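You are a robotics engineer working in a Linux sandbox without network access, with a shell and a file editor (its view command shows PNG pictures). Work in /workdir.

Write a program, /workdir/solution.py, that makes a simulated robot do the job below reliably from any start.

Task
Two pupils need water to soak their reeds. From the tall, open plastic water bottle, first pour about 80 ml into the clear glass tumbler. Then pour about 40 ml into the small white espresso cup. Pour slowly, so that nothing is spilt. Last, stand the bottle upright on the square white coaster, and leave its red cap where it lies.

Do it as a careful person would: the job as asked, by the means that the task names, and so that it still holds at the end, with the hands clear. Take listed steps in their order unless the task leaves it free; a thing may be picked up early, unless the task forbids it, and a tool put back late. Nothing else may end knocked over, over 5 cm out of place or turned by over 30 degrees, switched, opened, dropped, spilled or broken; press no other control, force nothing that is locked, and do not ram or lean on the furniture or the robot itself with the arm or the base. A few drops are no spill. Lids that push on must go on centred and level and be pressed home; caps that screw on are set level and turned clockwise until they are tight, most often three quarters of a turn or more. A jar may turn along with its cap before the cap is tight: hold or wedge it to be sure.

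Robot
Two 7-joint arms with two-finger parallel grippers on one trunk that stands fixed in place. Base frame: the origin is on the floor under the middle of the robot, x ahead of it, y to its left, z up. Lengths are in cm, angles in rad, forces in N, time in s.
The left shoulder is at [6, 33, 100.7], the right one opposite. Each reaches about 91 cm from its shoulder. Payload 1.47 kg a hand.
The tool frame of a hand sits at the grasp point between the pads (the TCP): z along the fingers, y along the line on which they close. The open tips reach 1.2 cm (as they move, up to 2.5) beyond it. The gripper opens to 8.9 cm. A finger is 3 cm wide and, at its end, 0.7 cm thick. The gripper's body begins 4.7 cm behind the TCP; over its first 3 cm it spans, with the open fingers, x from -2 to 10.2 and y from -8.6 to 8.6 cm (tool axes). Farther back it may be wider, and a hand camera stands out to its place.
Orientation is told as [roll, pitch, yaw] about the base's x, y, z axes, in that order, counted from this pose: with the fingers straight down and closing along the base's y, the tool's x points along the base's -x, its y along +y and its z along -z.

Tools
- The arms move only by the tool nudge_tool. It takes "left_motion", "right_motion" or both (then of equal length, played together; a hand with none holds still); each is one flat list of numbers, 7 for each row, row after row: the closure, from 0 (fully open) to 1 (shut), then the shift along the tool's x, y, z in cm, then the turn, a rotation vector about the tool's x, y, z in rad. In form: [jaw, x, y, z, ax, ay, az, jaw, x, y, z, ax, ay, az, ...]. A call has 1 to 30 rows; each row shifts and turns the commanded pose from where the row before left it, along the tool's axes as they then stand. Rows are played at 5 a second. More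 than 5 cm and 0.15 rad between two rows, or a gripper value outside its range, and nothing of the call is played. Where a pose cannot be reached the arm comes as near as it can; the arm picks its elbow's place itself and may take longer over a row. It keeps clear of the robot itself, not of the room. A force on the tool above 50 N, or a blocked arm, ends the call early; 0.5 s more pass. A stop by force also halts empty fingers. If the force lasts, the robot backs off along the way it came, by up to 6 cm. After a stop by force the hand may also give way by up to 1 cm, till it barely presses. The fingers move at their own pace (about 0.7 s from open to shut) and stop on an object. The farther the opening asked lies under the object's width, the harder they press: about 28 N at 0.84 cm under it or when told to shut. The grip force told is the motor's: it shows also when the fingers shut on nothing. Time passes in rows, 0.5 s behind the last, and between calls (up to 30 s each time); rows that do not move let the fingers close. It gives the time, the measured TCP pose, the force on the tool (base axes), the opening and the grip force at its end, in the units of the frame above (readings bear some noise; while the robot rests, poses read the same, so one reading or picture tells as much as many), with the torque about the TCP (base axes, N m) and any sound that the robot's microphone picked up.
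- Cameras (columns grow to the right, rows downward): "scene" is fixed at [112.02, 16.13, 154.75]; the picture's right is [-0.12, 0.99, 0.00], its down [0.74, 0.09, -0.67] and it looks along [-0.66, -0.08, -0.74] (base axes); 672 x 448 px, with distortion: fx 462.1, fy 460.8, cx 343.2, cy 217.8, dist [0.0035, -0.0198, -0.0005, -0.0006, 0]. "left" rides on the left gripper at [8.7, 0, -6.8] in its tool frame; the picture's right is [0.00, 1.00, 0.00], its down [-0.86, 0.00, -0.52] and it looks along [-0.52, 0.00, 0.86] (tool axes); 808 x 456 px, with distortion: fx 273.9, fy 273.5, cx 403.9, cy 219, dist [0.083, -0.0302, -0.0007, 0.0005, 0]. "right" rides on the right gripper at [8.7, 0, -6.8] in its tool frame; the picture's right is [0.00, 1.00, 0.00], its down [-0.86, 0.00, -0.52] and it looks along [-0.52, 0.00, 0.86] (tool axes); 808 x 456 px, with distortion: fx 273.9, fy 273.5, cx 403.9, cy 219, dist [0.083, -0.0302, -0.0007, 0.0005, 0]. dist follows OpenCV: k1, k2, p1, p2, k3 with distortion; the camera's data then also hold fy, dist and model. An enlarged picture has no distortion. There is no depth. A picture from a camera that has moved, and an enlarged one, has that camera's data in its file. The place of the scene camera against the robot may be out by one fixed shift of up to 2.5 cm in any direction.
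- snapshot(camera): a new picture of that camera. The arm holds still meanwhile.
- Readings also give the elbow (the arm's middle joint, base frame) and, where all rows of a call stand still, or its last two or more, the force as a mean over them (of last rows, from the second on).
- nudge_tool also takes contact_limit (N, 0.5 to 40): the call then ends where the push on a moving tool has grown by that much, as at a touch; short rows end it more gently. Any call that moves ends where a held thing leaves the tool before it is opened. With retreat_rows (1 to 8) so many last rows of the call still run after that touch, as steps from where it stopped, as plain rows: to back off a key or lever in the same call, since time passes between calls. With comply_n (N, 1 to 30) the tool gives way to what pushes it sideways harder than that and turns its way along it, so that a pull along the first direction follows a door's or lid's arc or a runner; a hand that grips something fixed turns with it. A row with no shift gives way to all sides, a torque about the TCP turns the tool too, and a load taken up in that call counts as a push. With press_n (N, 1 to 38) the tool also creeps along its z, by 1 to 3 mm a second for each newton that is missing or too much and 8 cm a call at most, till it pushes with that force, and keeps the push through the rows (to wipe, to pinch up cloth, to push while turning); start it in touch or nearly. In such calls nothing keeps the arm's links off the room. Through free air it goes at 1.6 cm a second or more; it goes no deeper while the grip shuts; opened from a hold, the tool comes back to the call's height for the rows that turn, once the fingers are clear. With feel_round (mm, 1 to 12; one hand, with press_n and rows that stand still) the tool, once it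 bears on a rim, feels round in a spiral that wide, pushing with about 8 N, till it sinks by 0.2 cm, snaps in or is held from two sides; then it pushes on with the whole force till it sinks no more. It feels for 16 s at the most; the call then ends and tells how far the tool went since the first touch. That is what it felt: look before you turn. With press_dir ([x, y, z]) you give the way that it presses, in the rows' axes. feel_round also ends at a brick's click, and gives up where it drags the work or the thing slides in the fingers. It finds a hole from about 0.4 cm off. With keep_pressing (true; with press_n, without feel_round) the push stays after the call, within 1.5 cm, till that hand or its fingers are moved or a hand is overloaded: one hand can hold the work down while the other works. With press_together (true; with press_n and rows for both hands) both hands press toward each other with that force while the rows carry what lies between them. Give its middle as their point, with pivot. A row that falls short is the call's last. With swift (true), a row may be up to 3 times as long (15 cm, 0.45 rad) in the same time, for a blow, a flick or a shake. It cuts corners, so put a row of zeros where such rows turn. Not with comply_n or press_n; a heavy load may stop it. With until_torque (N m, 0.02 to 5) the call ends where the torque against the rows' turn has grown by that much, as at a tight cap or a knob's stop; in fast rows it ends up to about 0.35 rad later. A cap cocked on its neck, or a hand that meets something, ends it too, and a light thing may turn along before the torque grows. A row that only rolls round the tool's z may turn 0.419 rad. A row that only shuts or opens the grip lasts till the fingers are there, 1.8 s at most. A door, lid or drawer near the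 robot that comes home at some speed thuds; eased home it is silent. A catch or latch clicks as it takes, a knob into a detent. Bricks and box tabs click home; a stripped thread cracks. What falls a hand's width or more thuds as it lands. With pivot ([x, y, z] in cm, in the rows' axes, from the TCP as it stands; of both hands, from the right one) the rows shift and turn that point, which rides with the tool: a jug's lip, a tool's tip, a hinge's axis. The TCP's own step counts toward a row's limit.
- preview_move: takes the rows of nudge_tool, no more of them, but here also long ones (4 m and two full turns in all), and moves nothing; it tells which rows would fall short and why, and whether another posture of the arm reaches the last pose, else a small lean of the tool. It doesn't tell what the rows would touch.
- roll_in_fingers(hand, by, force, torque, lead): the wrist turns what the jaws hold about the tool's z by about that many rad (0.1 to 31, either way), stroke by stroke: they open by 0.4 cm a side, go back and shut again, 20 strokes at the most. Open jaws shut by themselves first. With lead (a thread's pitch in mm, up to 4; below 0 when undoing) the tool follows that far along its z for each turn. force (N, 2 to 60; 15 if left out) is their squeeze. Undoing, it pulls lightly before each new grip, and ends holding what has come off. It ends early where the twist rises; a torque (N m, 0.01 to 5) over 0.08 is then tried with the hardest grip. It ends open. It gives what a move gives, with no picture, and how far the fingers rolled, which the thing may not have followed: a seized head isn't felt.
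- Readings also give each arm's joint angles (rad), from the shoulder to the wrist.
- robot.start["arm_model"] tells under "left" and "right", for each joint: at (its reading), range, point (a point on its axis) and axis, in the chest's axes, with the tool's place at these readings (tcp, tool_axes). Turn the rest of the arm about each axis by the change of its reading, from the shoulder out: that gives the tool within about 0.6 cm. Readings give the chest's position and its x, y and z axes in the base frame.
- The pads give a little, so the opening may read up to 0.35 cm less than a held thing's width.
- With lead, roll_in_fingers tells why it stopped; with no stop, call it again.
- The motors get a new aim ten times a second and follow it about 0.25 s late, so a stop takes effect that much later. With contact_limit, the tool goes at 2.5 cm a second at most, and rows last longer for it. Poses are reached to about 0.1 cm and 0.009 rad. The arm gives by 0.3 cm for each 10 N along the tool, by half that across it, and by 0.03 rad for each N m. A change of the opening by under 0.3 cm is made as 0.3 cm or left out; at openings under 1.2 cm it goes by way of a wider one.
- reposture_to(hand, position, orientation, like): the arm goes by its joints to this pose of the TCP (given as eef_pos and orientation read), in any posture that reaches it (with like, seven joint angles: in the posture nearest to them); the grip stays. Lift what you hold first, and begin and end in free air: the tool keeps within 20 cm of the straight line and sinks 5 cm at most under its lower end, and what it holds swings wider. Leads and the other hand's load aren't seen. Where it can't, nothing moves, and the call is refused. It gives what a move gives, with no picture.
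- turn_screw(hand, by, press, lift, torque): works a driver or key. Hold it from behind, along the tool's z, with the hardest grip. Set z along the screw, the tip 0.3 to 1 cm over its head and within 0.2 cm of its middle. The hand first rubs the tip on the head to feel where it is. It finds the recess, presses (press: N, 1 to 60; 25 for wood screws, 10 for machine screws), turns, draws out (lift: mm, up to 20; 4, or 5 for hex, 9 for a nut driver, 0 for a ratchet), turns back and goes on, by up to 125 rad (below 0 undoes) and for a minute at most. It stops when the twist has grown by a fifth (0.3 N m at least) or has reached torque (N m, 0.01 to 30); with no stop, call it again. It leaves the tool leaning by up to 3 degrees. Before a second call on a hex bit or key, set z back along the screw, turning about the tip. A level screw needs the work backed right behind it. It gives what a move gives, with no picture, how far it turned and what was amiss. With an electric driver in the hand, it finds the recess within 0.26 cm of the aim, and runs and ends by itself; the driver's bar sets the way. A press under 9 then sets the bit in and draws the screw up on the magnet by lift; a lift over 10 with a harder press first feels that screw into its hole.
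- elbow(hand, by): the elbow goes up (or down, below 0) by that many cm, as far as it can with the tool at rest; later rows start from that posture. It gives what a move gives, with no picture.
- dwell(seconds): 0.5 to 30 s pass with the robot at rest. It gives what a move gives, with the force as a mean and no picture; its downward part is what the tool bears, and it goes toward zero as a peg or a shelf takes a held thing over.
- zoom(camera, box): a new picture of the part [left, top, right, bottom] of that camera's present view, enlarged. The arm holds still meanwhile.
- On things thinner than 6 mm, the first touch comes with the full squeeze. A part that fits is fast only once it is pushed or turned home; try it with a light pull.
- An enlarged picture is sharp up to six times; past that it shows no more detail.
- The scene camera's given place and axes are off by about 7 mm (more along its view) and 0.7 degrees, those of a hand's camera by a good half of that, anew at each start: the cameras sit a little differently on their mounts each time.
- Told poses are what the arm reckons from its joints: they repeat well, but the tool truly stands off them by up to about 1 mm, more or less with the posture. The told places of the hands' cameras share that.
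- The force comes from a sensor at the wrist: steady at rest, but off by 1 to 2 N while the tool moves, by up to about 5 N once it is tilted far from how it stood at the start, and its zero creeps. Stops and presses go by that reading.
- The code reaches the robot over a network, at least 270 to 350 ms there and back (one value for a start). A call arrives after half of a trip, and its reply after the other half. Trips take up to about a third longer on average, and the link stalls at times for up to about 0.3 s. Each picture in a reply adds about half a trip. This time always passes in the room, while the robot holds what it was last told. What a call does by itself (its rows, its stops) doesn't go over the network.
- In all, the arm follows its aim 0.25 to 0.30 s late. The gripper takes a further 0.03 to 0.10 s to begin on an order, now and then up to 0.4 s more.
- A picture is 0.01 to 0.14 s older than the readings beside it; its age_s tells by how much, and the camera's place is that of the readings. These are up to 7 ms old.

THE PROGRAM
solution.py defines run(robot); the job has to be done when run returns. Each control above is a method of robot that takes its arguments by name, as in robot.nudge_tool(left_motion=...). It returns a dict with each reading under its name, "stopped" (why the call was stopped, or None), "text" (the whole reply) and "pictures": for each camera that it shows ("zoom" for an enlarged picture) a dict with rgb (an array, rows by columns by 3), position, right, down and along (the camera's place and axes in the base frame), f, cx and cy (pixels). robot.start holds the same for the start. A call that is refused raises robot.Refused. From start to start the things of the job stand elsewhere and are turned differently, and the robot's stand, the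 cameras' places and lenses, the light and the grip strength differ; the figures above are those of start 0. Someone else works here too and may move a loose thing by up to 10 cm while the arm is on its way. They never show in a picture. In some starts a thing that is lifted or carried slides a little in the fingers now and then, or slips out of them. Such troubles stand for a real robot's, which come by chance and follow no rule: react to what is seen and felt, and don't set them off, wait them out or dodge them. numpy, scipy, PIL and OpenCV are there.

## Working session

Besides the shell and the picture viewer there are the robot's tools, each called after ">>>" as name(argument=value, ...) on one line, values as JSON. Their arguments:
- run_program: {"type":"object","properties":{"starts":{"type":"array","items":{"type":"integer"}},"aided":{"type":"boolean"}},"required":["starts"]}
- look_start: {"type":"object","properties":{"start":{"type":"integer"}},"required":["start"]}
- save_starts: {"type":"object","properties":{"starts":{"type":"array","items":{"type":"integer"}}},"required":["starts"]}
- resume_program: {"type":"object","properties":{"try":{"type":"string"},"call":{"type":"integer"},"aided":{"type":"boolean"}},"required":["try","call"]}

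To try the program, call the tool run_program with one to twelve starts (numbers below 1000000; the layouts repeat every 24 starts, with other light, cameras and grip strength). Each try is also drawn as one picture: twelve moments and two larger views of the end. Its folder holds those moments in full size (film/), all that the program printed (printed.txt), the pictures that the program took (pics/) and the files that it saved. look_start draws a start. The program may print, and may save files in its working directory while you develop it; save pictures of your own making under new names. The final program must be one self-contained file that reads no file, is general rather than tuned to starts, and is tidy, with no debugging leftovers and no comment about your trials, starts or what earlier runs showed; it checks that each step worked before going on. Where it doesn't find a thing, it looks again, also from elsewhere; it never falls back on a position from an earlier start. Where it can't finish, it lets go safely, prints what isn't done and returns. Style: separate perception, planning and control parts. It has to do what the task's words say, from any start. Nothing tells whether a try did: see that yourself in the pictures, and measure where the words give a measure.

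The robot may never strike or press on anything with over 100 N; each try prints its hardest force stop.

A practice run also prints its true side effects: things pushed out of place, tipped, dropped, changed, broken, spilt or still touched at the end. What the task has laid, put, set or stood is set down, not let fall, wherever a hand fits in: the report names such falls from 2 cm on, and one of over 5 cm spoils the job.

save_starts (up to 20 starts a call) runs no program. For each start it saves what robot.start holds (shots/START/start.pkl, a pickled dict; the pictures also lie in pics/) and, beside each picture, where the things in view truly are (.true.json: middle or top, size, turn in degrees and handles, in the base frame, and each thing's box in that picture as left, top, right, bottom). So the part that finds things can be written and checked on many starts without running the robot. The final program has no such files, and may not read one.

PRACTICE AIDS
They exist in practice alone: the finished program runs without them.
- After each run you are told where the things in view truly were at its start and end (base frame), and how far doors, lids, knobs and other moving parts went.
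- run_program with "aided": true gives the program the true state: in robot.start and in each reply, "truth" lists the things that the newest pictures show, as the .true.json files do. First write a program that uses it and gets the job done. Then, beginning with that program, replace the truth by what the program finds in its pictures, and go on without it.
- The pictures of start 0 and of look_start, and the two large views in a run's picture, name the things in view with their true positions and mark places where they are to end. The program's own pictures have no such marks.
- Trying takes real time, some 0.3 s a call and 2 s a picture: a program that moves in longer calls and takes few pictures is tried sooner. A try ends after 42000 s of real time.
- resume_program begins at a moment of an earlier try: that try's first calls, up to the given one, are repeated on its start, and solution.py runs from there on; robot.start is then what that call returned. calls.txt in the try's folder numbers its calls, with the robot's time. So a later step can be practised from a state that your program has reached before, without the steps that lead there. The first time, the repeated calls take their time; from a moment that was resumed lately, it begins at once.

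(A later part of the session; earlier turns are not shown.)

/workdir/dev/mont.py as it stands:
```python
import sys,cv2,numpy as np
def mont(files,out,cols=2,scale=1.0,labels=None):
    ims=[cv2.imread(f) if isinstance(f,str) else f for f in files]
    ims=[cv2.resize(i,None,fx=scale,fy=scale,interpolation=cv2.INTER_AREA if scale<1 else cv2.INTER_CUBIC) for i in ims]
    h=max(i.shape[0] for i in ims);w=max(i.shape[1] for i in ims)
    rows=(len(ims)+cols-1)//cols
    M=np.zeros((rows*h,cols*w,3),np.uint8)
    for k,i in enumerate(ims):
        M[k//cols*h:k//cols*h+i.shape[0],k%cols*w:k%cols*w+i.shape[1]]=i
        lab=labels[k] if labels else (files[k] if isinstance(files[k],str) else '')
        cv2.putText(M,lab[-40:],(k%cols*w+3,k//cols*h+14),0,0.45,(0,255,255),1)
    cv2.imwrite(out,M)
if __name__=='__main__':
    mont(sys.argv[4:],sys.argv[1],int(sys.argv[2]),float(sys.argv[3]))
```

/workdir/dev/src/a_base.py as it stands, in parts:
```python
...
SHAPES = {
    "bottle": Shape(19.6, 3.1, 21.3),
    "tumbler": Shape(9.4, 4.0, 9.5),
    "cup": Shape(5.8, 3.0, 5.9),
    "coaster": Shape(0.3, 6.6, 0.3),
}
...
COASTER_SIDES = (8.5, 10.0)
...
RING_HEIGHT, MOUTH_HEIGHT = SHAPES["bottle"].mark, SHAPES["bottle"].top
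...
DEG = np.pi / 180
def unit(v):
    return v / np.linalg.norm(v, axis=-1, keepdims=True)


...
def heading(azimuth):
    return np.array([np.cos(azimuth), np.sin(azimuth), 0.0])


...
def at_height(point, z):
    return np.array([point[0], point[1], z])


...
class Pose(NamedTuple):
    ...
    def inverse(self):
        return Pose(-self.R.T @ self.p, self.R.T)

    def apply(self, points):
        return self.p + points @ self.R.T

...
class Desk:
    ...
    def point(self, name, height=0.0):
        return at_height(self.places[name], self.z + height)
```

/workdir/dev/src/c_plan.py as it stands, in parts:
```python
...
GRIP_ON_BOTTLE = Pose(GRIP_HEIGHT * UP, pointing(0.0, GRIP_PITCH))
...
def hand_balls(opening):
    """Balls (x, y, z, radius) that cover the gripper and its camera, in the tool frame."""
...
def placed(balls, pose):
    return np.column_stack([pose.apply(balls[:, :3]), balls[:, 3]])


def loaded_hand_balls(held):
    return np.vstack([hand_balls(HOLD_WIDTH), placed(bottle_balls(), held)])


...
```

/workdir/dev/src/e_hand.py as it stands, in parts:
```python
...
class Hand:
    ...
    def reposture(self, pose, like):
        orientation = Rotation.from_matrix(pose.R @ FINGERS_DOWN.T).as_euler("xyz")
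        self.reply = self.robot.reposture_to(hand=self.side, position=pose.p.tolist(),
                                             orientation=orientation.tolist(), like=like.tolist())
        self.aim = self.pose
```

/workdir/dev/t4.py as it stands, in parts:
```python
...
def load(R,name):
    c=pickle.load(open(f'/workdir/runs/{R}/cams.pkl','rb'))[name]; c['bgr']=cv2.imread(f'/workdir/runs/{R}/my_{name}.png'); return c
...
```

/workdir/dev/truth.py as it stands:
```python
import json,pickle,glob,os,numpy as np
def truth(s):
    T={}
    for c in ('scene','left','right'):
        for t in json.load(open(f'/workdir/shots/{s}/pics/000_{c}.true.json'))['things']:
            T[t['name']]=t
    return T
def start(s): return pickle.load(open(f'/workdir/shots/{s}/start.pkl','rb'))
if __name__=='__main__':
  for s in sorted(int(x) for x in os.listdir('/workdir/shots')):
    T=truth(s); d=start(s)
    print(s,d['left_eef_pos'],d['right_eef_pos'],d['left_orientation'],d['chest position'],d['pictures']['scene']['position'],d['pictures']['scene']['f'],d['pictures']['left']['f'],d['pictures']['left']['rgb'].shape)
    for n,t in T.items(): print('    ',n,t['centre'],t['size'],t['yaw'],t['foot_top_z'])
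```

View /workdir/dev/m1.png

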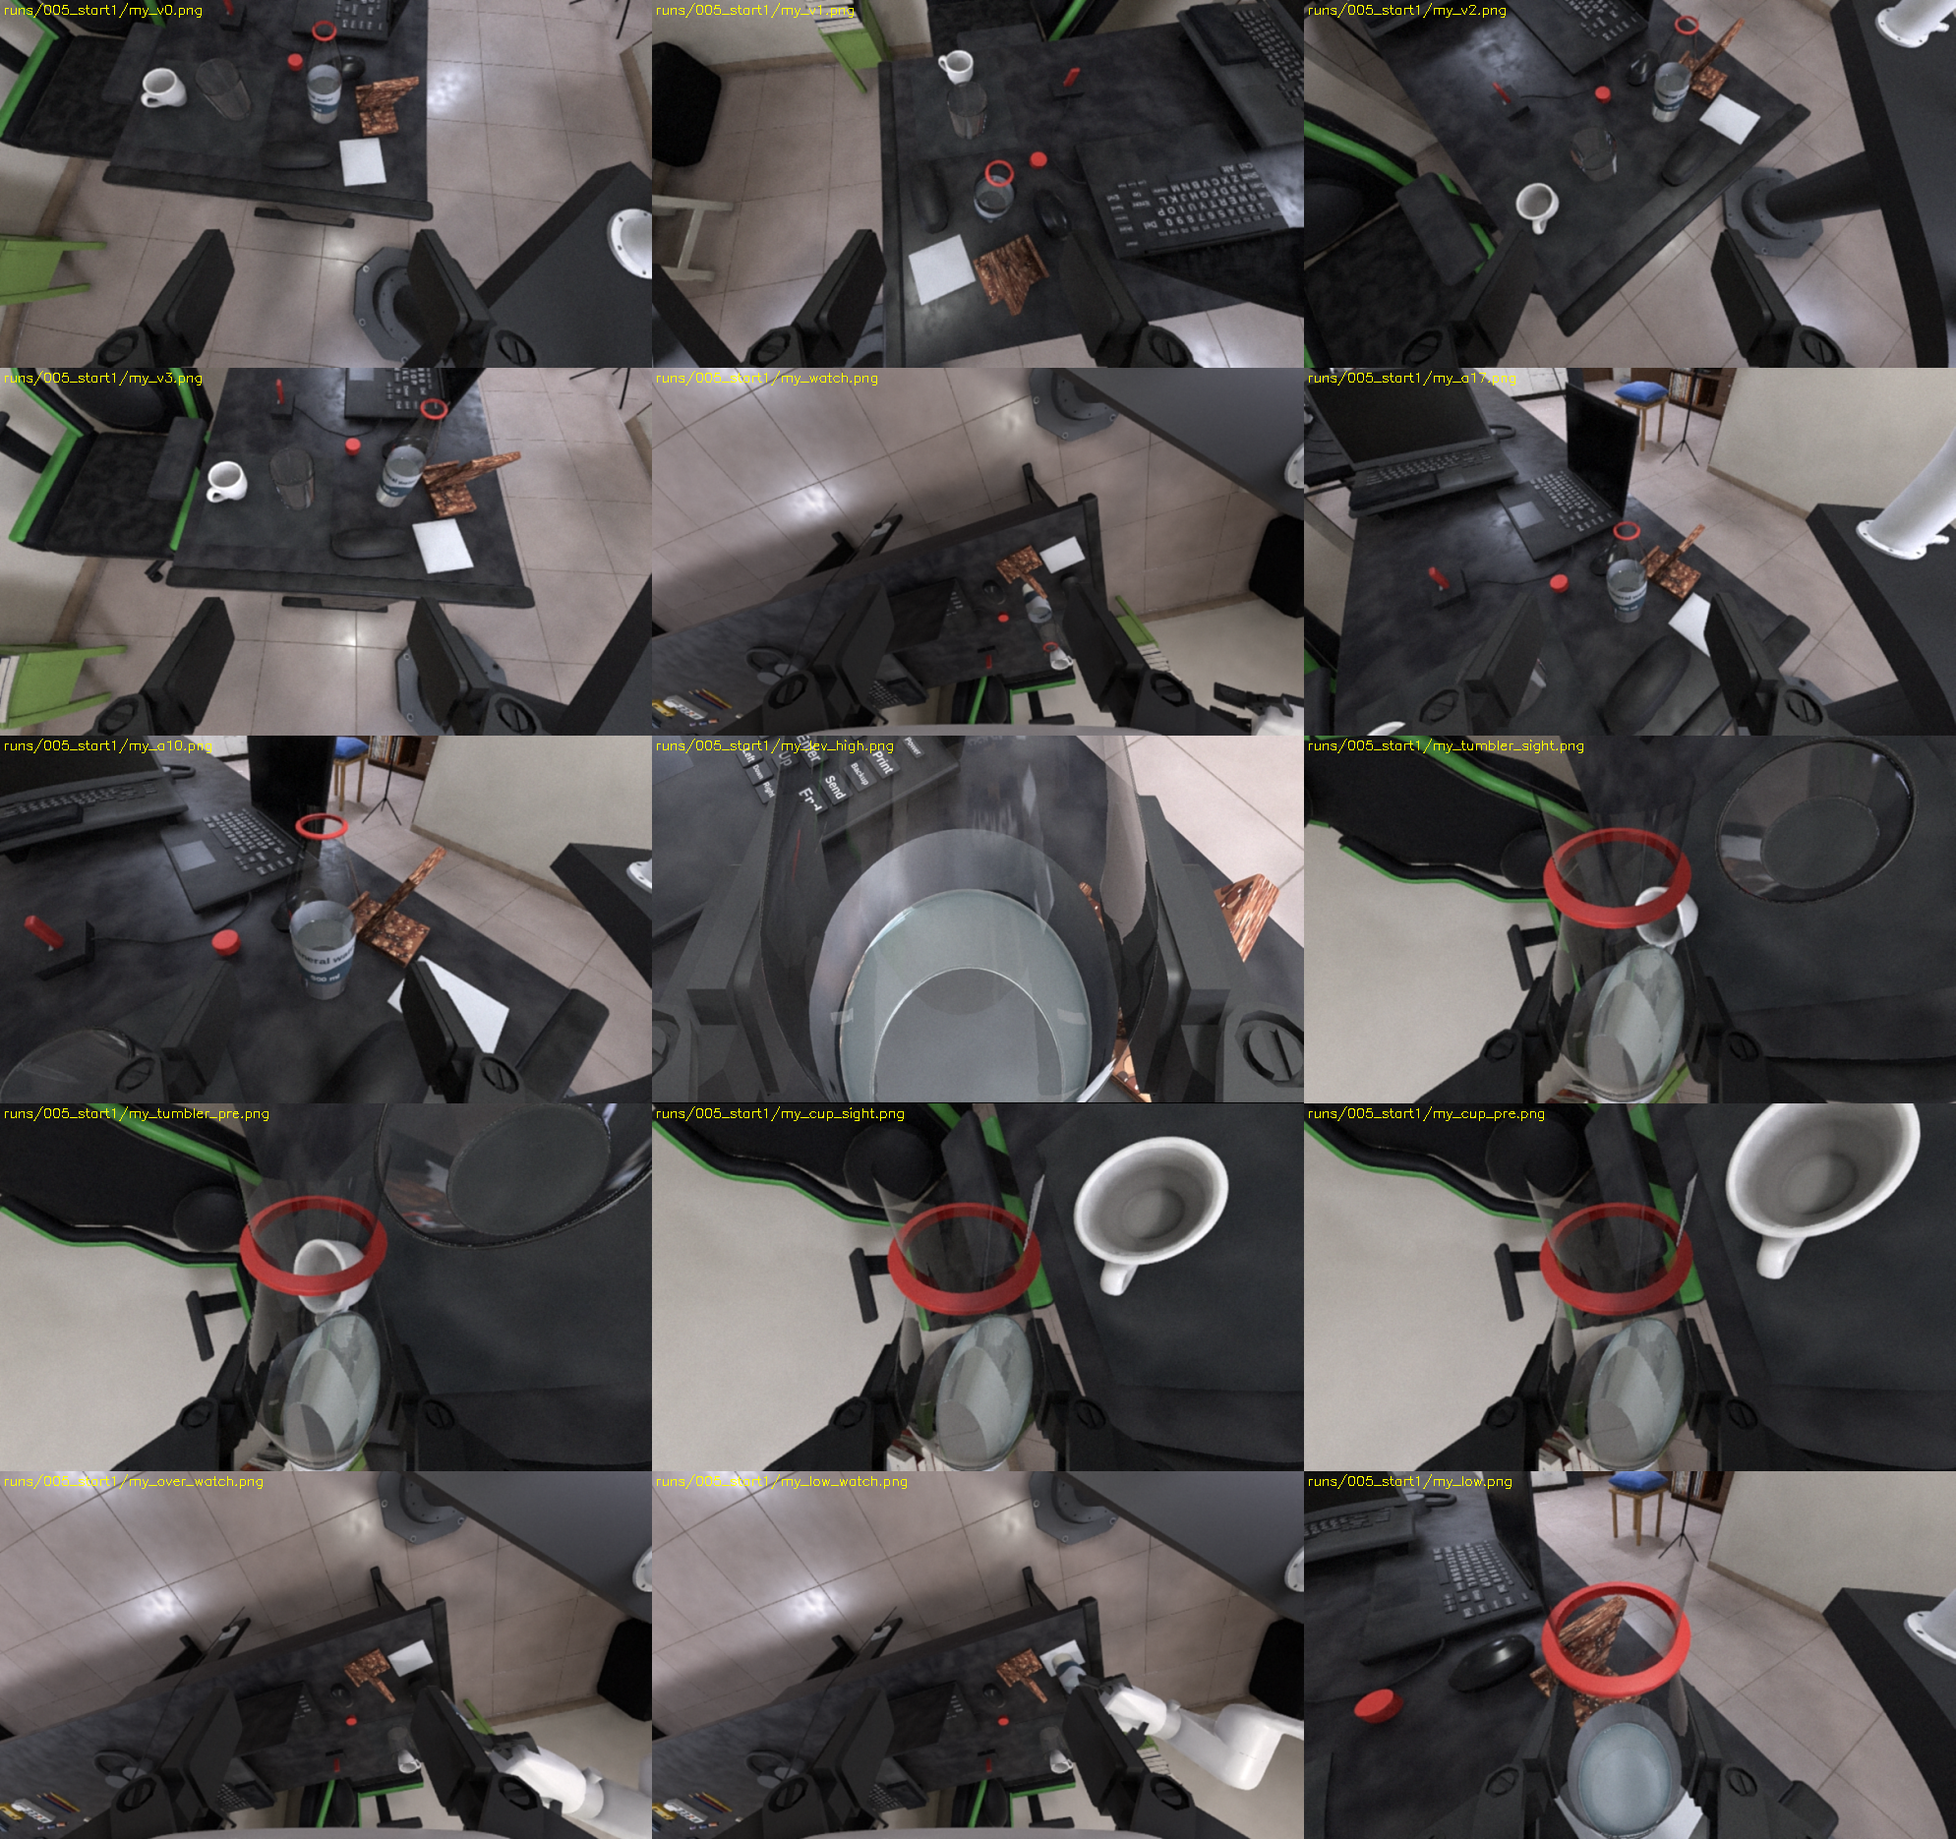

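```bash
cd /workdir; cat > dev/src/b_see.py <<'E'
# ======================================================================================
# Perception: pictures
# ======================================================================================

AS_TOLD = Pose(np.zeros(3), np.eye(3))


class View:
    """A picture with its camera. `mount` is the camera's true pose within its told one."""

    def __init__(self, picture, mount=AS_TOLD, blockers=()):
        self.rgb = picture["rgb"].astype(np.float32)
        axes = np.column_stack([picture["right"], picture["down"], picture["along"]])
        self.told = Pose(np.array(picture["position"], float), Rotation.from_matrix(axes).as_matrix())
        self.mount = mount
        self.focal = np.array([picture["f"], picture.get("fy", picture["f"])])
        self.centre = np.array([picture["cx"], picture["cy"]])
        self.dist = np.array(picture.get("dist", np.zeros(5)), float)
        self.clear = np.ones(self.rgb.shape[:2], np.float32)
        self._cover(blockers)

    @property
    def camera(self):
        return self.told @ self.mount

    def _cover(self, balls):
        """Mark the pixels that are hidden behind the balls."""
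        height, width = self.clear.shape
        rays = self.rays(np.dstack(np.meshgrid(np.arange(2, width, 4), np.arange(2, height, 4))))
        hidden = np.zeros(rays.shape[:2], bool)
        for *centre, radius in balls:
            sight = centre - self.camera.p
            if sight @ sight > 3 * radius ** 2:
                hidden |= rays @ sight > np.sqrt(sight @ sight - (radius + 0.15) ** 2)
        self.clear -= cv2.resize(hidden.astype(np.float32), (width, height))

    def project(self, points):
        local = self.camera.inverse().apply(points)
        x, y = np.moveaxis(local[..., :2] / np.maximum(local[..., 2:], 1e-3), -1, 0)
        k1, k2, p1, p2, k3 = self.dist
        r2 = x * x + y * y
        gain = 1 + r2 * (k1 + r2 * (k2 + r2 * k3))
        bent = np.stack([x * gain + 2 * p1 * x * y + p2 * (r2 + 2 * x * x),
                         y * gain + 2 * p2 * x * y + p1 * (r2 + 2 * y * y)], -1)
        return np.where(r2[..., None] < 3.2, bent * self.focal + self.centre, -1e4)

    def rays(self, pixels):
        pixels = np.asarray(pixels, float)
        bent = ((pixels - self.centre) / self.focal).reshape(-1, 1, 2)
        flat = cv2.undistortPoints(bent, np.eye(3), self.dist).reshape(pixels.shape)
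        return unit(np.concatenate([flat, np.ones_like(flat[..., :1])], -1)) @ self.camera.R.T

    def sample(self, image, points):
        """The image's values where a grid of points appears."""
        pixels = self.project(points).astype(np.float32)
        return cv2.remap(image, pixels, None, cv2.INTER_LINEAR)

    def redness(self):
        r, g, b = np.moveaxis(self.rgb, -1, 0)
        return np.clip(((r - g - 1.5 * np.abs(g - b)) / (r + 15) - 0.2) / 0.2, 0, 1)

    def brightness(self):
        return self.rgb.mean(-1)


class PlanView:
    """A view redrawn from above, on a level plane round a point."""

    def __init__(self, view, middle, reach, cell):
        self.view, self.cell = view, cell
        ticks = np.arange(-reach, reach, cell)
        self.points = np.dstack([*np.meshgrid(ticks, ticks), np.zeros((len(ticks),) * 2)]) + middle
        self.pixels = view.project(self.points).astype(np.float32)
        self.blur = max(0.5, 0.4 * cell * view.focal[0] / np.linalg.norm(middle - view.camera.p))
        self.seen = cv2.erode((self.draw(view.clear) > 0.99).astype(np.float32), np.ones((5, 5)))

    def draw(self, image):
        return cv2.remap(cv2.GaussianBlur(image, (0, 0), self.blur), self.pixels, None, cv2.INTER_LINEAR)

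    def offsets(self, reach):
        """The cells round a place, as complex numbers."""
        ticks = np.arange(-int(reach / self.cell), int(reach / self.cell) + 1) * self.cell
        return ticks + 1j * ticks[:, None]

    def edges(self, faint):
        """The direction in which it gets brighter; of full length where the slope is over `faint`."""
        image = np.log(self.draw(self.view.brightness()) + 20)
        slope = (cv2.Scharr(image, -1, 1, 0) + 1j * cv2.Scharr(image, -1, 0, 1)) / (32 * self.cell)
        return slope / np.hypot(np.abs(slope), faint)

    def match(self, image, template):
        """For each place, the mean agreement of the image with the template's visible part."""
        def summed(a, b):
            return cv2.filter2D((a * self.seen).astype(np.float32), -1, b.astype(np.float32),
                                borderType=cv2.BORDER_CONSTANT)
        total = summed(image.real, template.real)
        if np.iscomplexobj(template):
            total += summed(image.imag, template.imag)
        weight = np.abs(template)
        return total / np.maximum(summed(1.0, weight), 0.45 * weight.sum())


# ======================================================================================
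# Perception: the things on the desk
# ======================================================================================


def band(distance, width):
    return np.exp(-0.5 * (distance / width) ** 2)


def round_edge_score(plan, radii, faint):
    """How well edges of either sign follow circles of these radii round each place."""
    spot = plan.offsets(max(radii) + 0.4)
    template = sum(band(np.abs(spot) - r, 0.08) for r in radii) * np.exp(2j * np.angle(spot))
    return plan.match(plan.edges(faint) ** 2, template)


def bottle_score(plan):
    """The red ring on the neck, unlike the cap, is hollow."""
    red, r = plan.draw(plan.view.redness()), np.abs(plan.offsets(2.8))
    return (plan.match(red, band(r - 1.5, 0.1)) - plan.match(red, band(r, 0.7))
            - plan.match(red, band(r - 2.2, 0.25)))


def tumbler_score(plan):
    return round_edge_score(plan, (3.7, 3.85, 4.0), 0.15)


def is_white(plan, template):
    """Near 1 where what lies under the template is far brighter than the darker part of the picture."""
    brightness = plan.view.brightness()
    dark, light = np.percentile(brightness, (25, 99))
    return plan.match(np.clip((plan.draw(brightness) - dark) / (0.5 * (light - dark)), 0, 1), template)


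def cup_score(plan):
    return round_edge_score(plan, (2.58, 3.0), 0.3) * is_white(plan, band(np.abs(plan.offsets(3.2)) - 2.8, 0.1))


def coaster_score(plan):
    edges, spot, best = plan.edges(0.5), plan.offsets(7.0), 0
    half_x, half_y = np.array(COASTER_SIDES) / 2
    for yaw in np.exp(1j * np.arange(0, 180, 3) * DEG):
        x, y = (spot / yaw).real, (spot / yaw).imag
        outward = (np.sign(x) * band(np.abs(x) - half_x, 0.2) * (np.abs(y) < half_y)
                   + 1j * np.sign(y) * band(np.abs(y) - half_y, 0.2) * (np.abs(x) < half_x))
        best = np.maximum(best, plan.match(edges, -outward * yaw))
    return best * is_white(plan, 1.0 * (np.abs(spot) < half_x))


FINDERS = {     # score, cell size, and the score from which on the thing counts as seen
    "bottle": (bottle_score, 0.1, 0.35),
    "tumbler": (tumbler_score, 0.1, 0.3),
    "cup": (cup_score, 0.1, 0.4),
    "coaster": (coaster_score, 0.2, 0.45),
}


def spot_thing(view, name, middle, reach):
    """The likeliest place of a thing's outline within reach of a point, and how sure it is (1: enough)."""
    score_of, cell, enough = FINDERS[name]
    plan = PlanView(view, middle, reach + SHAPES[name].radius + 1, cell)
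    score = score_of(plan) * (np.linalg.norm(plan.points - middle, axis=-1) < reach)
    best = np.unravel_index(score.argmax(), score.shape)
    near = np.linalg.norm(plan.points - plan.points[best], axis=-1) < 0.6
    weights = np.maximum(score[near] - 0.8 * score[best], 1e-9)
    return np.average(plan.points[near], axis=0, weights=weights), score[best] / enough


def rough_desk_height(views, middle, reach):
    """From the height at which the views agree on the bottle's ring."""
    def agreement(z):
        plans = [PlanView(view, at_height(middle, z), reach, 0.25) for view in views]
        return sum(np.maximum(bottle_score(plan), 0) for plan in plans).max()
    lowest_camera = min(view.camera.p[2] for view in views)
    coarse = max(np.arange(lowest_camera - 40, lowest_camera - 8, 1.0), key=agreement)
    return max(coarse + np.arange(-1, 1.1, 0.25), key=agreement) - RING_HEIGHT


E
cat > dev/common.py <<'E'
import pickle,time,glob,sys,os,json
exec(''.join(open(f).read() for f in sorted(glob.glob('/workdir/dev/src/*.py'))))
from mont import mont
np.set_printoptions(precision=2,suppress=True,linewidth=170)
def cams(R): return pickle.load(open(f'/workdir/runs/{R}/cams.pkl','rb'))
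def pic(R,n):
    c=dict(cams(R)[n]); c['rgb']=cv2.imread(f'/workdir/runs/{R}/my_{n}.png')[...,::-1]; return c
def true_xy(T,name):
    t=T[{'bottle':'water bottle','cup':'espresso cup'}.get(name,name)]
    p=np.array(t['centre'][:2])
    return p-1.2*heading(t['yaw']*DEG)[:2] if name=='cup' else p
E
cat > dev/t7.py <<'E'
from common import *
for R in ('005_start1','005_start2'):
    V={}
    for n in 'start_left v0 v1 v2 v3 a17 a14 a10 a6 tumbler_high tumbler_sight tumbler_pre cup_high cup_sight cup_pre watch low_watch start_scene'.split():
        c=pic(R,n); tool=Pose(*c['tool'])
        bl=() if 'watch' in n or 'scene' in n else placed(loaded_hand_balls(GRIP_ON_BOTTLE.inverse()) if n[0] in 'tc' else hand_balls(8.8),tool)
        V[n]=v=View(c,blockers=bl); out=''
        for name in SHAPES:
            P=at_height(true_xy(c['truth'],name),75+SHAPES[name].mark)
            t0=time.time();sc,cell,en=FINDERS[name]; plan=PlanView(v,P,30,cell); s=sc(plan); d=np.linalg.norm(plan.points-P,axis=-1)
            p,q=spot_thing(v,name,P,2)
            out+=f' | {name[:3]} {q*en:.2f} ({s[d>3].max():.2f}) {p[0]-P[0]:5.2f} {p[1]-P[1]:5.2f}'
        print(f'{n:14}',out)
    t0=time.time();print(rough_desk_height([V['v%d'%i] for i in range(4)],np.array([68,5,0]),35),time.time()-t0)
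E
cd dev; python3 t7.py
```

```text
start_left      | bot 0.00 (0.05) -5.88 -5.86 | tum 0.46 (0.62)  1.36 -0.78 | cup 0.69 (0.24)  1.39 -0.64 | coa 0.87 (0.41)  0.38 -0.68
v0              | bot 0.62 (0.21) -0.15  0.51 | tum 0.50 (0.62) -0.05  0.56 | cup 0.73 (0.26)  0.01  0.53 | coa 0.89 (0.45) -0.20  0.56
v1              | bot 0.71 (0.07) -0.51 -0.07 | tum 0.51 (0.47) -0.82 -0.12 | cup 0.73 (0.39) -0.61 -0.11 | coa 0.80 (0.43) -0.65 -0.07
v2              | bot 0.65 (0.13)  0.34  0.38 | tum 0.41 (0.55)  0.35  0.45 | cup 0.82 (0.23)  0.37  0.26 | coa 0.91 (0.43)  0.38  0.40
v3              | bot 0.62 (0.11) -0.14  0.59 | tum 0.47 (0.53) -0.16  0.61 | cup 0.74 (0.31) -0.03  0.53 | coa 0.89 (0.48) -0.15  0.61
a17             | bot 0.67 (0.44)  0.31  0.55 | tum 0.01 (0.52) -1.74 -0.22 | cup 0.00 (0.25)  1.61 -1.20 | coa 0.44 (0.43)  0.44  0.54
a14             | bot 0.65 (0.15)  0.24  0.59 | tum 0.22 (0.56)  0.27  0.59 | cup 0.00 (0.25)  1.36 -1.42 | coa 0.04 (0.43)  1.79 -0.17
a10             | bot 0.61 (0.32)  0.21  0.59 | tum 0.41 (0.39)  0.26  0.62 | cup 0.00 (0.18) -5.77 -5.77 | coa 0.00 (0.42) -1.80  0.18
a6              | bot 0.57 (0.04)  0.19  0.65 | tum 0.12 (0.36) -0.77  0.29 | cup 0.00 (0.16) -5.77 -5.77 | coa 0.01 (0.42) -1.80  0.20
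tumbler_high    | bot 0.00 (0.17) -5.87 -5.87 | tum 0.56 (0.37)  0.05  0.34 | cup 0.54 (0.21) -0.75  0.00 | coa 0.00 (0.08) -9.42 -9.36
tumbler_sight   | bot 0.02 (0.14)  0.54  1.80 | tum 0.64 (0.37)  0.02  0.28 | cup 0.00 (0.34)  0.99 -1.60 | coa 0.00 (0.07) -9.42 -9.36
tumbler_pre     | bot 0.00 (0.00) -5.86 -5.88 | tum 0.35 (0.51)  0.21  0.25 | cup 0.00 (0.25) -5.77 -5.77 | coa 0.00 (0.07) -9.42 -9.36
cup_high        | bot 0.00 (0.00) -5.86 -5.88 | tum 0.00 (0.31) -1.10 -0.10 | cup 0.85 (0.22) -0.09  0.36 | coa 0.00 (0.01) -9.42 -9.36
cup_sight       | bot 0.00 (0.00) -5.86 -5.88 | tum 0.00 (0.38)  0.91 -0.10 | cup 0.80 (0.39) -0.12  0.30 | coa 0.00 (0.00) -9.42 -9.36
cup_pre         | bot 0.00 (0.00) -5.86 -5.88 | tum 0.00 (0.41) -6.77 -6.77 | cup 0.78 (0.23) -0.15  0.30 | coa 0.00 (0.00) -9.42 -9.36
watch           | bot 0.36 (0.03) -0.75 -0.82 | tum 0.22 (0.52)  0.28  1.50 | cup 0.57 (0.32) -0.83 -1.10 | coa 0.91 (0.32) -0.61 -0.80
low_watch       | bot 0.00 (0.01) -5.88 -5.86 | tum 0.25 (0.52)  0.40  1.61 | cup 0.53 (0.37) -0.87 -1.12 | coa 0.54 (0.46) -0.65 -0.84
start_scene     | bot 0.56 (0.16) -0.47  0.69 | tum 0.47 (0.38) -0.66  0.29 | cup 0.87 (0.21) -0.84 -0.12 | coa 0.84 (0.51) -0.33  0.51
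74.53 5.416674613952637
start_left      | bot 0.32 (0.05) -0.24  0.03 | tum 0.53 (0.60) -0.09 -0.18 | cup 0.71 (0.30) -0.18 -0.15 | coa 0.84 (0.34)  0.11 -0.38
v0              | bot 0.00 (0.03)  0.70  1.50 | tum 0.54 (0.51)  0.55  0.46 | cup 0.75 (0.24)  0.35  0.58 | coa 0.85 (0.40)  0.64  0.20
v1              | bot 0.67 (0.04) -0.13  0.55 | tum 0.45 (0.48) -0.02  0.80 | cup 0.74 (0.30) -0.10  0.83 | coa 0.79 (0.41)  0.08  0.36
v2              | bot 0.61 (0.12)  0.62 -0.08 | tum 0.55 (0.59)  0.44  0.06 | cup 0.89 (0.27)  0.40  0.02 | coa 0.84 (0.56)  0.69 -0.38
v3              | bot 0.69 (0.23)  0.61  0.27 | tum 0.49 (0.57)  0.67  0.30 | cup 0.75 (0.25)  0.53  0.47 | coa 0.82 (0.43)  0.73  0.06
a17             | bot 0.63 (0.11)  0.46  0.16 | tum 0.56 (0.42)  0.47  0.17 | cup 0.15 (0.32)  0.51  0.43 | coa 0.00 (0.36) -0.82 -1.60
a14             | bot 0.69 (0.14)  0.43  0.25 | tum 0.59 (0.45)  0.44  0.15 | cup 0.77 (0.26)  0.25  0.29 | coa 0.09 (0.32)  1.50 -0.91
a10             | bot 0.67 (0.15)  0.38  0.25 | tum 0.54 (0.58)  0.35  0.20 | cup 0.83 (0.24)  0.12  0.22 | coa 0.56 (0.30)  0.45 -0.09
a6              | bot 0.62 (0.12)  0.33  0.29 | tum 0.58 (0.61)  0.26  0.18 | cup 0.01 (0.14) -1.60 -1.05 | coa 0.21 (0.37)  0.15 -1.60
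tumbler_high    | bot 0.00 (0.07) -5.87 -5.87 | tum 0.63 (0.40)  0.50 -0.02 | cup 0.82 (0.12)  0.42  0.14 | coa 0.00 (0.01) -9.42 -9.36
tumbler_sight   | bot 0.04 (0.04) -0.09  1.84 | tum 0.61 (0.28)  0.49  0.05 | cup 0.06 (0.11) -0.19 -1.27 | coa 0.00 (0.00) -9.42 -9.36
tumbler_pre     | bot 0.00 (0.00) -5.87 -5.87 | tum 0.61 (0.26)  0.51  0.01 | cup 0.02 (0.11) -0.27 -1.35 | coa 0.00 (0.00) -9.42 -9.36
cup_high        | bot 0.00 (0.00) -5.87 -5.87 | tum 0.00 (0.35) -6.77 -6.77 | cup 0.85 (0.22)  0.52  0.12 | coa 0.00 (0.01) -9.42 -9.36
cup_sight       | bot 0.00 (0.00) -5.86 -5.88 | tum 0.00 (0.50) -6.77 -6.77 | cup 0.82 (0.19)  0.41  0.21 | coa 0.00 (0.00) -9.42 -9.36
cup_pre         | bot 0.00 (0.00) -5.86 -5.88 | tum 0.00 (0.39) -6.77 -6.77 | cup 0.79 (0.21)  0.37  0.24 | coa 0.00 (0.00) -9.42 -9.36
watch           | bot 0.10 (0.00)  0.52 -0.27 | tum 0.22 (0.52)  0.68 -0.39 | cup 0.17 (0.27)  1.31 -0.44 | coa 0.87 (0.40)  0.47 -0.47
low_watch       | bot 0.00 (0.08) -5.88 -5.86 | tum 0.21 (0.51)  1.03 -0.20 | cup 0.15 (0.30)  1.30 -0.44 | coa 0.59 (0.41)  0.38 -0.60
start_scene     | bot 0.53 (0.38) -0.02 -0.62 | tum 0.64 (0.56) -0.28 -1.10 | cup 0.88 (0.25) -0.06 -1.23 | coa 0.70 (0.44)  0.39  0.13
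75.31 5.0255677700042725
```

```bash
cd /workdir/dev; cat > t8.py <<'E'
from common import *
out=[]
for R,n in (('005_start1','v0'),('005_start1','v2'),('005_start2','v1'),('005_start2','v3')):
    c=pic(R,n); v=View(c,blockers=placed(hand_balls(8.8),Pose(*c['tool'])))
    P=at_height(true_xy(c['truth'],'tumbler'),84.4); plan=PlanView(v,P,24,0.1); s=tumbler_score(plan)
    out.append((np.clip(plan.draw(v.rgb)[...,::-1]/255,0,1)**0.6*255*(0.4+0.6*plan.seen[...,None])).astype(np.uint8)); out.append(cv2.applyColorMap(np.clip(s*400,0,255).astype(np.uint8),cv2.COLORMAP_INFERNO))
mont(out,'m1.png',4)
E
python3 t8.py
```

```text
(no output)
```

View /workdir/dev/m1.png

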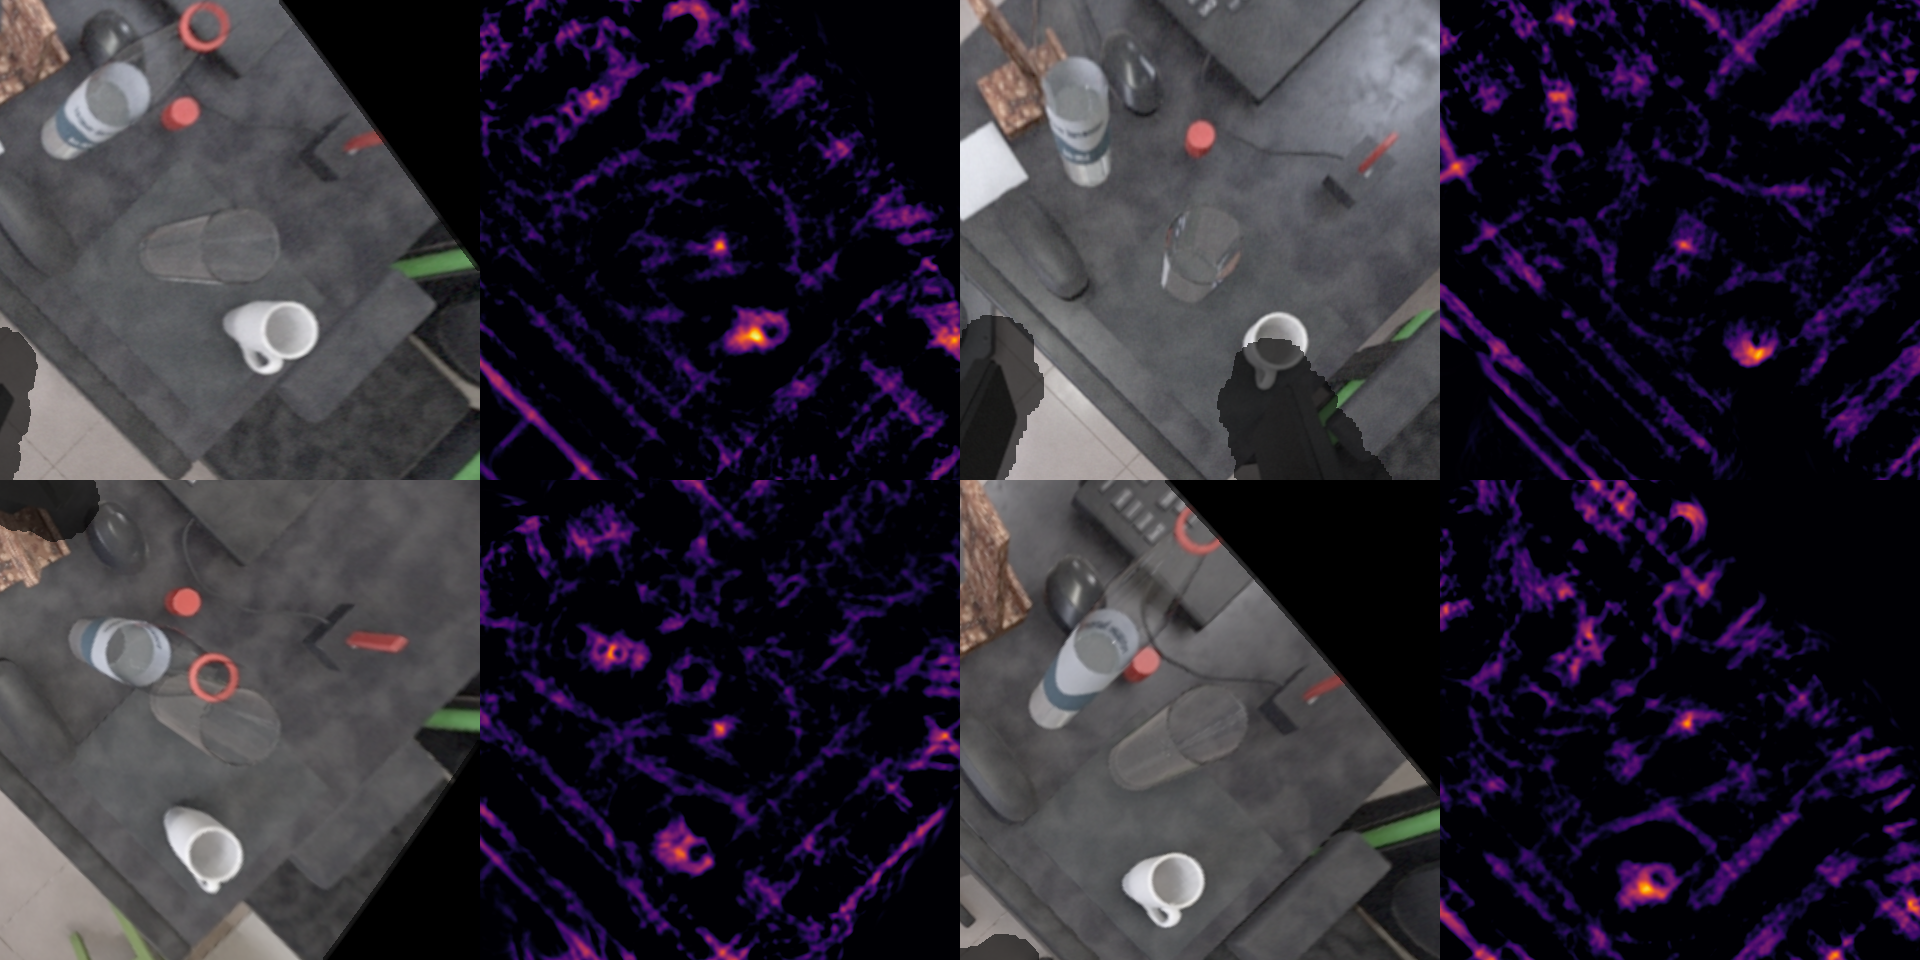

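```bash
cd /workdir/dev; cat > t9.py <<'E'
from common import *
from truth import *
def thin(plan,faint,sig):
    e=plan.edges(faint); bl=lambda a: ndimage.gaussian_filter(a,sig/plan.cell)
    return e**2-bl(e)**2
def thin2(plan,faint,sig):
    image = np.log(plan.draw(plan.view.brightness()) + 20)
    image = image-cv2.medianBlur(cv2.medianBlur(cv2.medianBlur(image,5),5),5) if sig==0 else image-cv2.GaussianBlur(image,(0,0),sig/plan.cell)
    slope = (cv2.Scharr(image, -1, 1, 0) + 1j * cv2.Scharr(image, -1, 0, 1)) / (32 * plan.cell)
    return (slope / np.hypot(np.abs(slope), faint))**2
def mk(f):
    def sc(plan):
        spot=plan.offsets(4.5); t=band(np.abs(spot)-3.85,0.13)*np.exp(2j*np.angle(spot))
        return plan.match(f(plan),t)*(1-is_white(plan,band(np.abs(spot),2.0)))**0.5
    return sc
var=[mk(lambda p:p.edges(0.15)**2),mk(lambda p:thin(p,0.15,0.15)),mk(lambda p:thin(p,0.1,0.25)),mk(lambda p:thin2(p,0.05,0)),mk(lambda p:thin2(p,0.1,0.25))]
cases=[]
for R in ('005_start1','005_start2'):
    for n in 'v0 v1 v2 v3 tumbler_high tumbler_sight'.split():
        c=pic(R,n); tool=Pose(*c['tool'])
        cases.append((n,View(c,blockers=placed(loaded_hand_balls(GRIP_ON_BOTTLE.inverse()) if n[0] in 'tc' else hand_balls(8.8),tool)),c['truth']))
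for s in range(12):
    for c in ('left','scene'): cases.append((f'{s}{c}',View(start(s)['pictures'][c]),truth(s)))
res=[]
for n,v,T in cases:
    P=at_height(true_xy(T,'tumbler'),84.4); plan=PlanView(v,P,26,0.1); d=np.linalg.norm(plan.points-P,axis=-1)
    r=[(s[d<2.8].max(),s[(d>4)&(d<22)].max()) for s in (f(plan) for f in var)]; res.append(r)
    print(f'{n:14}',' | '.join(f'{a:.2f} ({b:.2f})' for a,b in r))
res=np.array(res); print(np.mean(res[:12,:,0]/res[:12,:,1],0),np.mean(res[12:,:,0]/res[12:,:,1],0))
E
python3 t9.py
```

```text
v0             0.47 (0.30) | 0.23 (0.14) | 0.37 (0.22) | 0.25 (0.22) | 0.38 (0.31)
v1             0.45 (0.31) | 0.23 (0.14) | 0.36 (0.24) | 0.25 (0.20) | 0.38 (0.29)
v2             0.35 (0.43) | 0.18 (0.20) | 0.28 (0.31) | 0.18 (0.22) | 0.30 (0.48)
v3             0.42 (0.26) | 0.21 (0.13) | 0.34 (0.20) | 0.22 (0.17) | 0.34 (0.26)
tumbler_high   0.50 (0.36) | 0.41 (0.22) | 0.46 (0.31) | 0.40 (0.28) | 0.53 (0.40)
tumbler_sight  0.55 (0.25) | 0.50 (0.15) | 0.54 (0.21) | 0.50 (0.18) | 0.57 (0.25)
v0             0.55 (0.45) | 0.25 (0.15) | 0.42 (0.25) | 0.28 (0.19) | 0.43 (0.37)
v1             0.42 (0.35) | 0.22 (0.16) | 0.34 (0.23) | 0.23 (0.19) | 0.34 (0.42)
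v2             0.49 (0.53) | 0.28 (0.32) | 0.41 (0.46) | 0.31 (0.38) | 0.43 (0.58)
v3             0.47 (0.37) | 0.24 (0.14) | 0.36 (0.26) | 0.20 (0.19) | 0.40 (0.28)
tumbler_high   0.55 (0.36) | 0.44 (0.23) | 0.49 (0.30) | 0.50 (0.32) | 0.58 (0.42)
tumbler_sight  0.54 (0.29) | 0.44 (0.18) | 0.48 (0.24) | 0.51 (0.24) | 0.57 (0.32)
0left          0.53 (0.37) | 0.09 (0.08) | 0.21 (0.17) | 0.14 (0.15) | 0.24 (0.20)
0scene         0.57 (0.34) | 0.33 (0.16) | 0.46 (0.23) | 0.39 (0.21) | 0.55 (0.37)
1left          0.47 (0.32) | 0.13 (0.08) | 0.27 (0.14) | 0.19 (0.16) | 0.28 (0.20)
1scene         0.45 (0.27) | 0.31 (0.15) | 0.41 (0.20) | 0.36 (0.21) | 0.43 (0.28)
2left          0.54 (0.31) | 0.16 (0.11) | 0.29 (0.18) | 0.24 (0.17) | 0.29 (0.27)
2scene         0.61 (0.50) | 0.35 (0.17) | 0.48 (0.30) | 0.44 (0.25) | 0.58 (0.45)
3left          0.47 (0.32) | 0.11 (0.08) | 0.26 (0.14) | 0.17 (0.13) | 0.28 (0.23)
3scene         0.58 (0.35) | 0.32 (0.18) | 0.46 (0.28) | 0.34 (0.24) | 0.53 (0.36)
4left          0.45 (0.32) | 0.15 (0.11) | 0.28 (0.16) | 0.27 (0.16) | 0.30 (0.22)
4scene         0.52 (0.34) | 0.33 (0.16) | 0.45 (0.26) | 0.37 (0.24) | 0.47 (0.34)
5left          0.47 (0.31) | 0.16 (0.10) | 0.31 (0.19) | 0.22 (0.15) | 0.35 (0.24)
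5scene         0.55 (0.34) | 0.29 (0.15) | 0.46 (0.23) | 0.35 (0.21) | 0.50 (0.32)
6left          0.38 (0.47) | 0.13 (0.11) | 0.24 (0.18) | 0.14 (0.18) | 0.27 (0.35)
6scene         0.50 (0.33) | 0.25 (0.13) | 0.37 (0.22) | 0.31 (0.20) | 0.45 (0.35)
7left          0.43 (0.35) | 0.09 (0.08) | 0.20 (0.15) | 0.17 (0.15) | 0.19 (0.26)
7scene         0.53 (0.38) | 0.17 (0.13) | 0.28 (0.20) | 0.26 (0.21) | 0.40 (0.37)
8left          0.52 (0.45) | 0.08 (0.09) | 0.20 (0.18) | 0.12 (0.18) | 0.20 (0.31)
8scene         0.55 (0.38) | 0.31 (0.14) | 0.46 (0.23) | 0.33 (0.19) | 0.51 (0.32)
9left          0.51 (0.30) | 0.13 (0.08) | 0.26 (0.14) | 0.20 (0.14) | 0.31 (0.18)
9scene         0.44 (0.40) | 0.16 (0.11) | 0.28 (0.18) | 0.18 (0.18) | 0.30 (0.33)
10left         0.51 (0.31) | 0.11 (0.10) | 0.26 (0.15) | 0.13 (0.15) | 0.26 (0.27)
10scene        0.51 (0.34) | 0.26 (0.14) | 0.38 (0.22) | 0.34 (0.19) | 0.44 (0.37)
11left         0.54 (0.31) | 0.15 (0.09) | 0.28 (0.16) | 0.21 (0.14) | 0.29 (0.19)
11scene        0.60 (0.35) | 0.31 (0.17) | 0.45 (0.25) | 0.36 (0.20) | 0.56 (0.37)
[1.42 1.73 1.57 1.41 1.29] [1.47 1.62 1.67 1.4  1.27]
```

```bash
cd /workdir/dev; python3 - <<'E'
s=open('t9.py').read()
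a=s.index('def mk'); b=s.index('cases=[]')
s=s[:a]+'''def mk(f,n,k,w=0.13,R=3.85):
    def sc(plan):
        spot=plan.offsets(4.5); t=band(np.abs(spot)-R,w)*np.exp(2j*np.angle(spot)); im=f(plan)
        sec=(np.angle(spot)/(2*np.pi)*n)%n//1
        S=np.sort([plan.match(im,t*(sec==i)) for i in range(n)],axis=0)
        return S[k[0]:k[1]].mean(0)*(1-is_white(plan,band(np.abs(spot),2.0)))**0.5
    return sc
var=[mk(lambda p:thin(p,0.1,0.25),8,(0,8)),mk(lambda p:thin(p,0.1,0.25),8,(1,5)),mk(lambda p:thin(p,0.1,0.25),12,(2,7)),mk(lambda p:thin(p,0.1,0.25),12,(2,7),0.1,3.9),mk(lambda p:thin(p,0.1,0.5),12,(2,7))]
'''+s[b:]
open('t9.py','w').write(s)
E
python3 t9.py | sed -n '1,12p;25,32p;$p'
```

```text
v0             0.37 (0.16) | 0.32 (0.14) | 0.34 (0.15) | 0.35 (0.14) | 0.46 (0.22)
v1             0.36 (0.24) | 0.35 (0.20) | 0.35 (0.19) | 0.36 (0.21) | 0.44 (0.24)
v2             0.27 (0.19) | 0.23 (0.15) | 0.21 (0.15) | 0.22 (0.17) | 0.28 (0.20)
v3             0.34 (0.20) | 0.31 (0.16) | 0.32 (0.14) | 0.31 (0.17) | 0.41 (0.18)
tumbler_high   0.46 (0.19) | 0.42 (0.06) | 0.42 (0.05) | 0.41 (0.07) | 0.47 (0.06)
tumbler_sight  0.47 (0.14) | 0.47 (0.07) | 0.50 (0.03) | 0.53 (0.04) | 0.51 (0.05)
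v0             0.42 (0.22) | 0.40 (0.15) | 0.42 (0.15) | 0.42 (0.15) | 0.54 (0.23)
v1             0.34 (0.23) | 0.29 (0.20) | 0.31 (0.21) | 0.33 (0.20) | 0.37 (0.29)
v2             0.41 (0.25) | 0.38 (0.14) | 0.37 (0.14) | 0.40 (0.14) | 0.46 (0.18)
v3             0.36 (0.20) | 0.34 (0.16) | 0.32 (0.15) | 0.34 (0.15) | 0.43 (0.23)
tumbler_high   0.43 (0.19) | 0.44 (0.11) | 0.43 (0.09) | 0.45 (0.11) | 0.50 (0.14)
tumbler_sight  0.43 (0.13) | 0.44 (0.04) | 0.42 (0.03) | 0.44 (0.03) | 0.47 (0.04)
6left          0.24 (0.19) | 0.22 (0.12) | 0.22 (0.11) | 0.21 (0.13) | 0.31 (0.21)
6scene         0.37 (0.21) | 0.37 (0.18) | 0.33 (0.19) | 0.34 (0.19) | 0.47 (0.26)
7left          0.20 (0.15) | 0.16 (0.12) | 0.14 (0.13) | 0.15 (0.11) | 0.27 (0.22)
7scene         0.28 (0.20) | 0.23 (0.17) | 0.23 (0.12) | 0.22 (0.14) | 0.42 (0.22)
8left          0.20 (0.18) | 0.17 (0.16) | 0.17 (0.17) | 0.16 (0.17) | 0.36 (0.34)
8scene         0.46 (0.23) | 0.46 (0.17) | 0.46 (0.17) | 0.46 (0.17) | 0.52 (0.24)
9left          0.26 (0.14) | 0.22 (0.10) | 0.19 (0.10) | 0.21 (0.11) | 0.35 (0.20)
9scene         0.28 (0.18) | 0.17 (0.14) | 0.18 (0.12) | 0.19 (0.13) | 0.32 (0.23)
[2.1  3.88 4.83 4.52 4.38] [1.7  2.04 2.16 2.11 1.95]
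```

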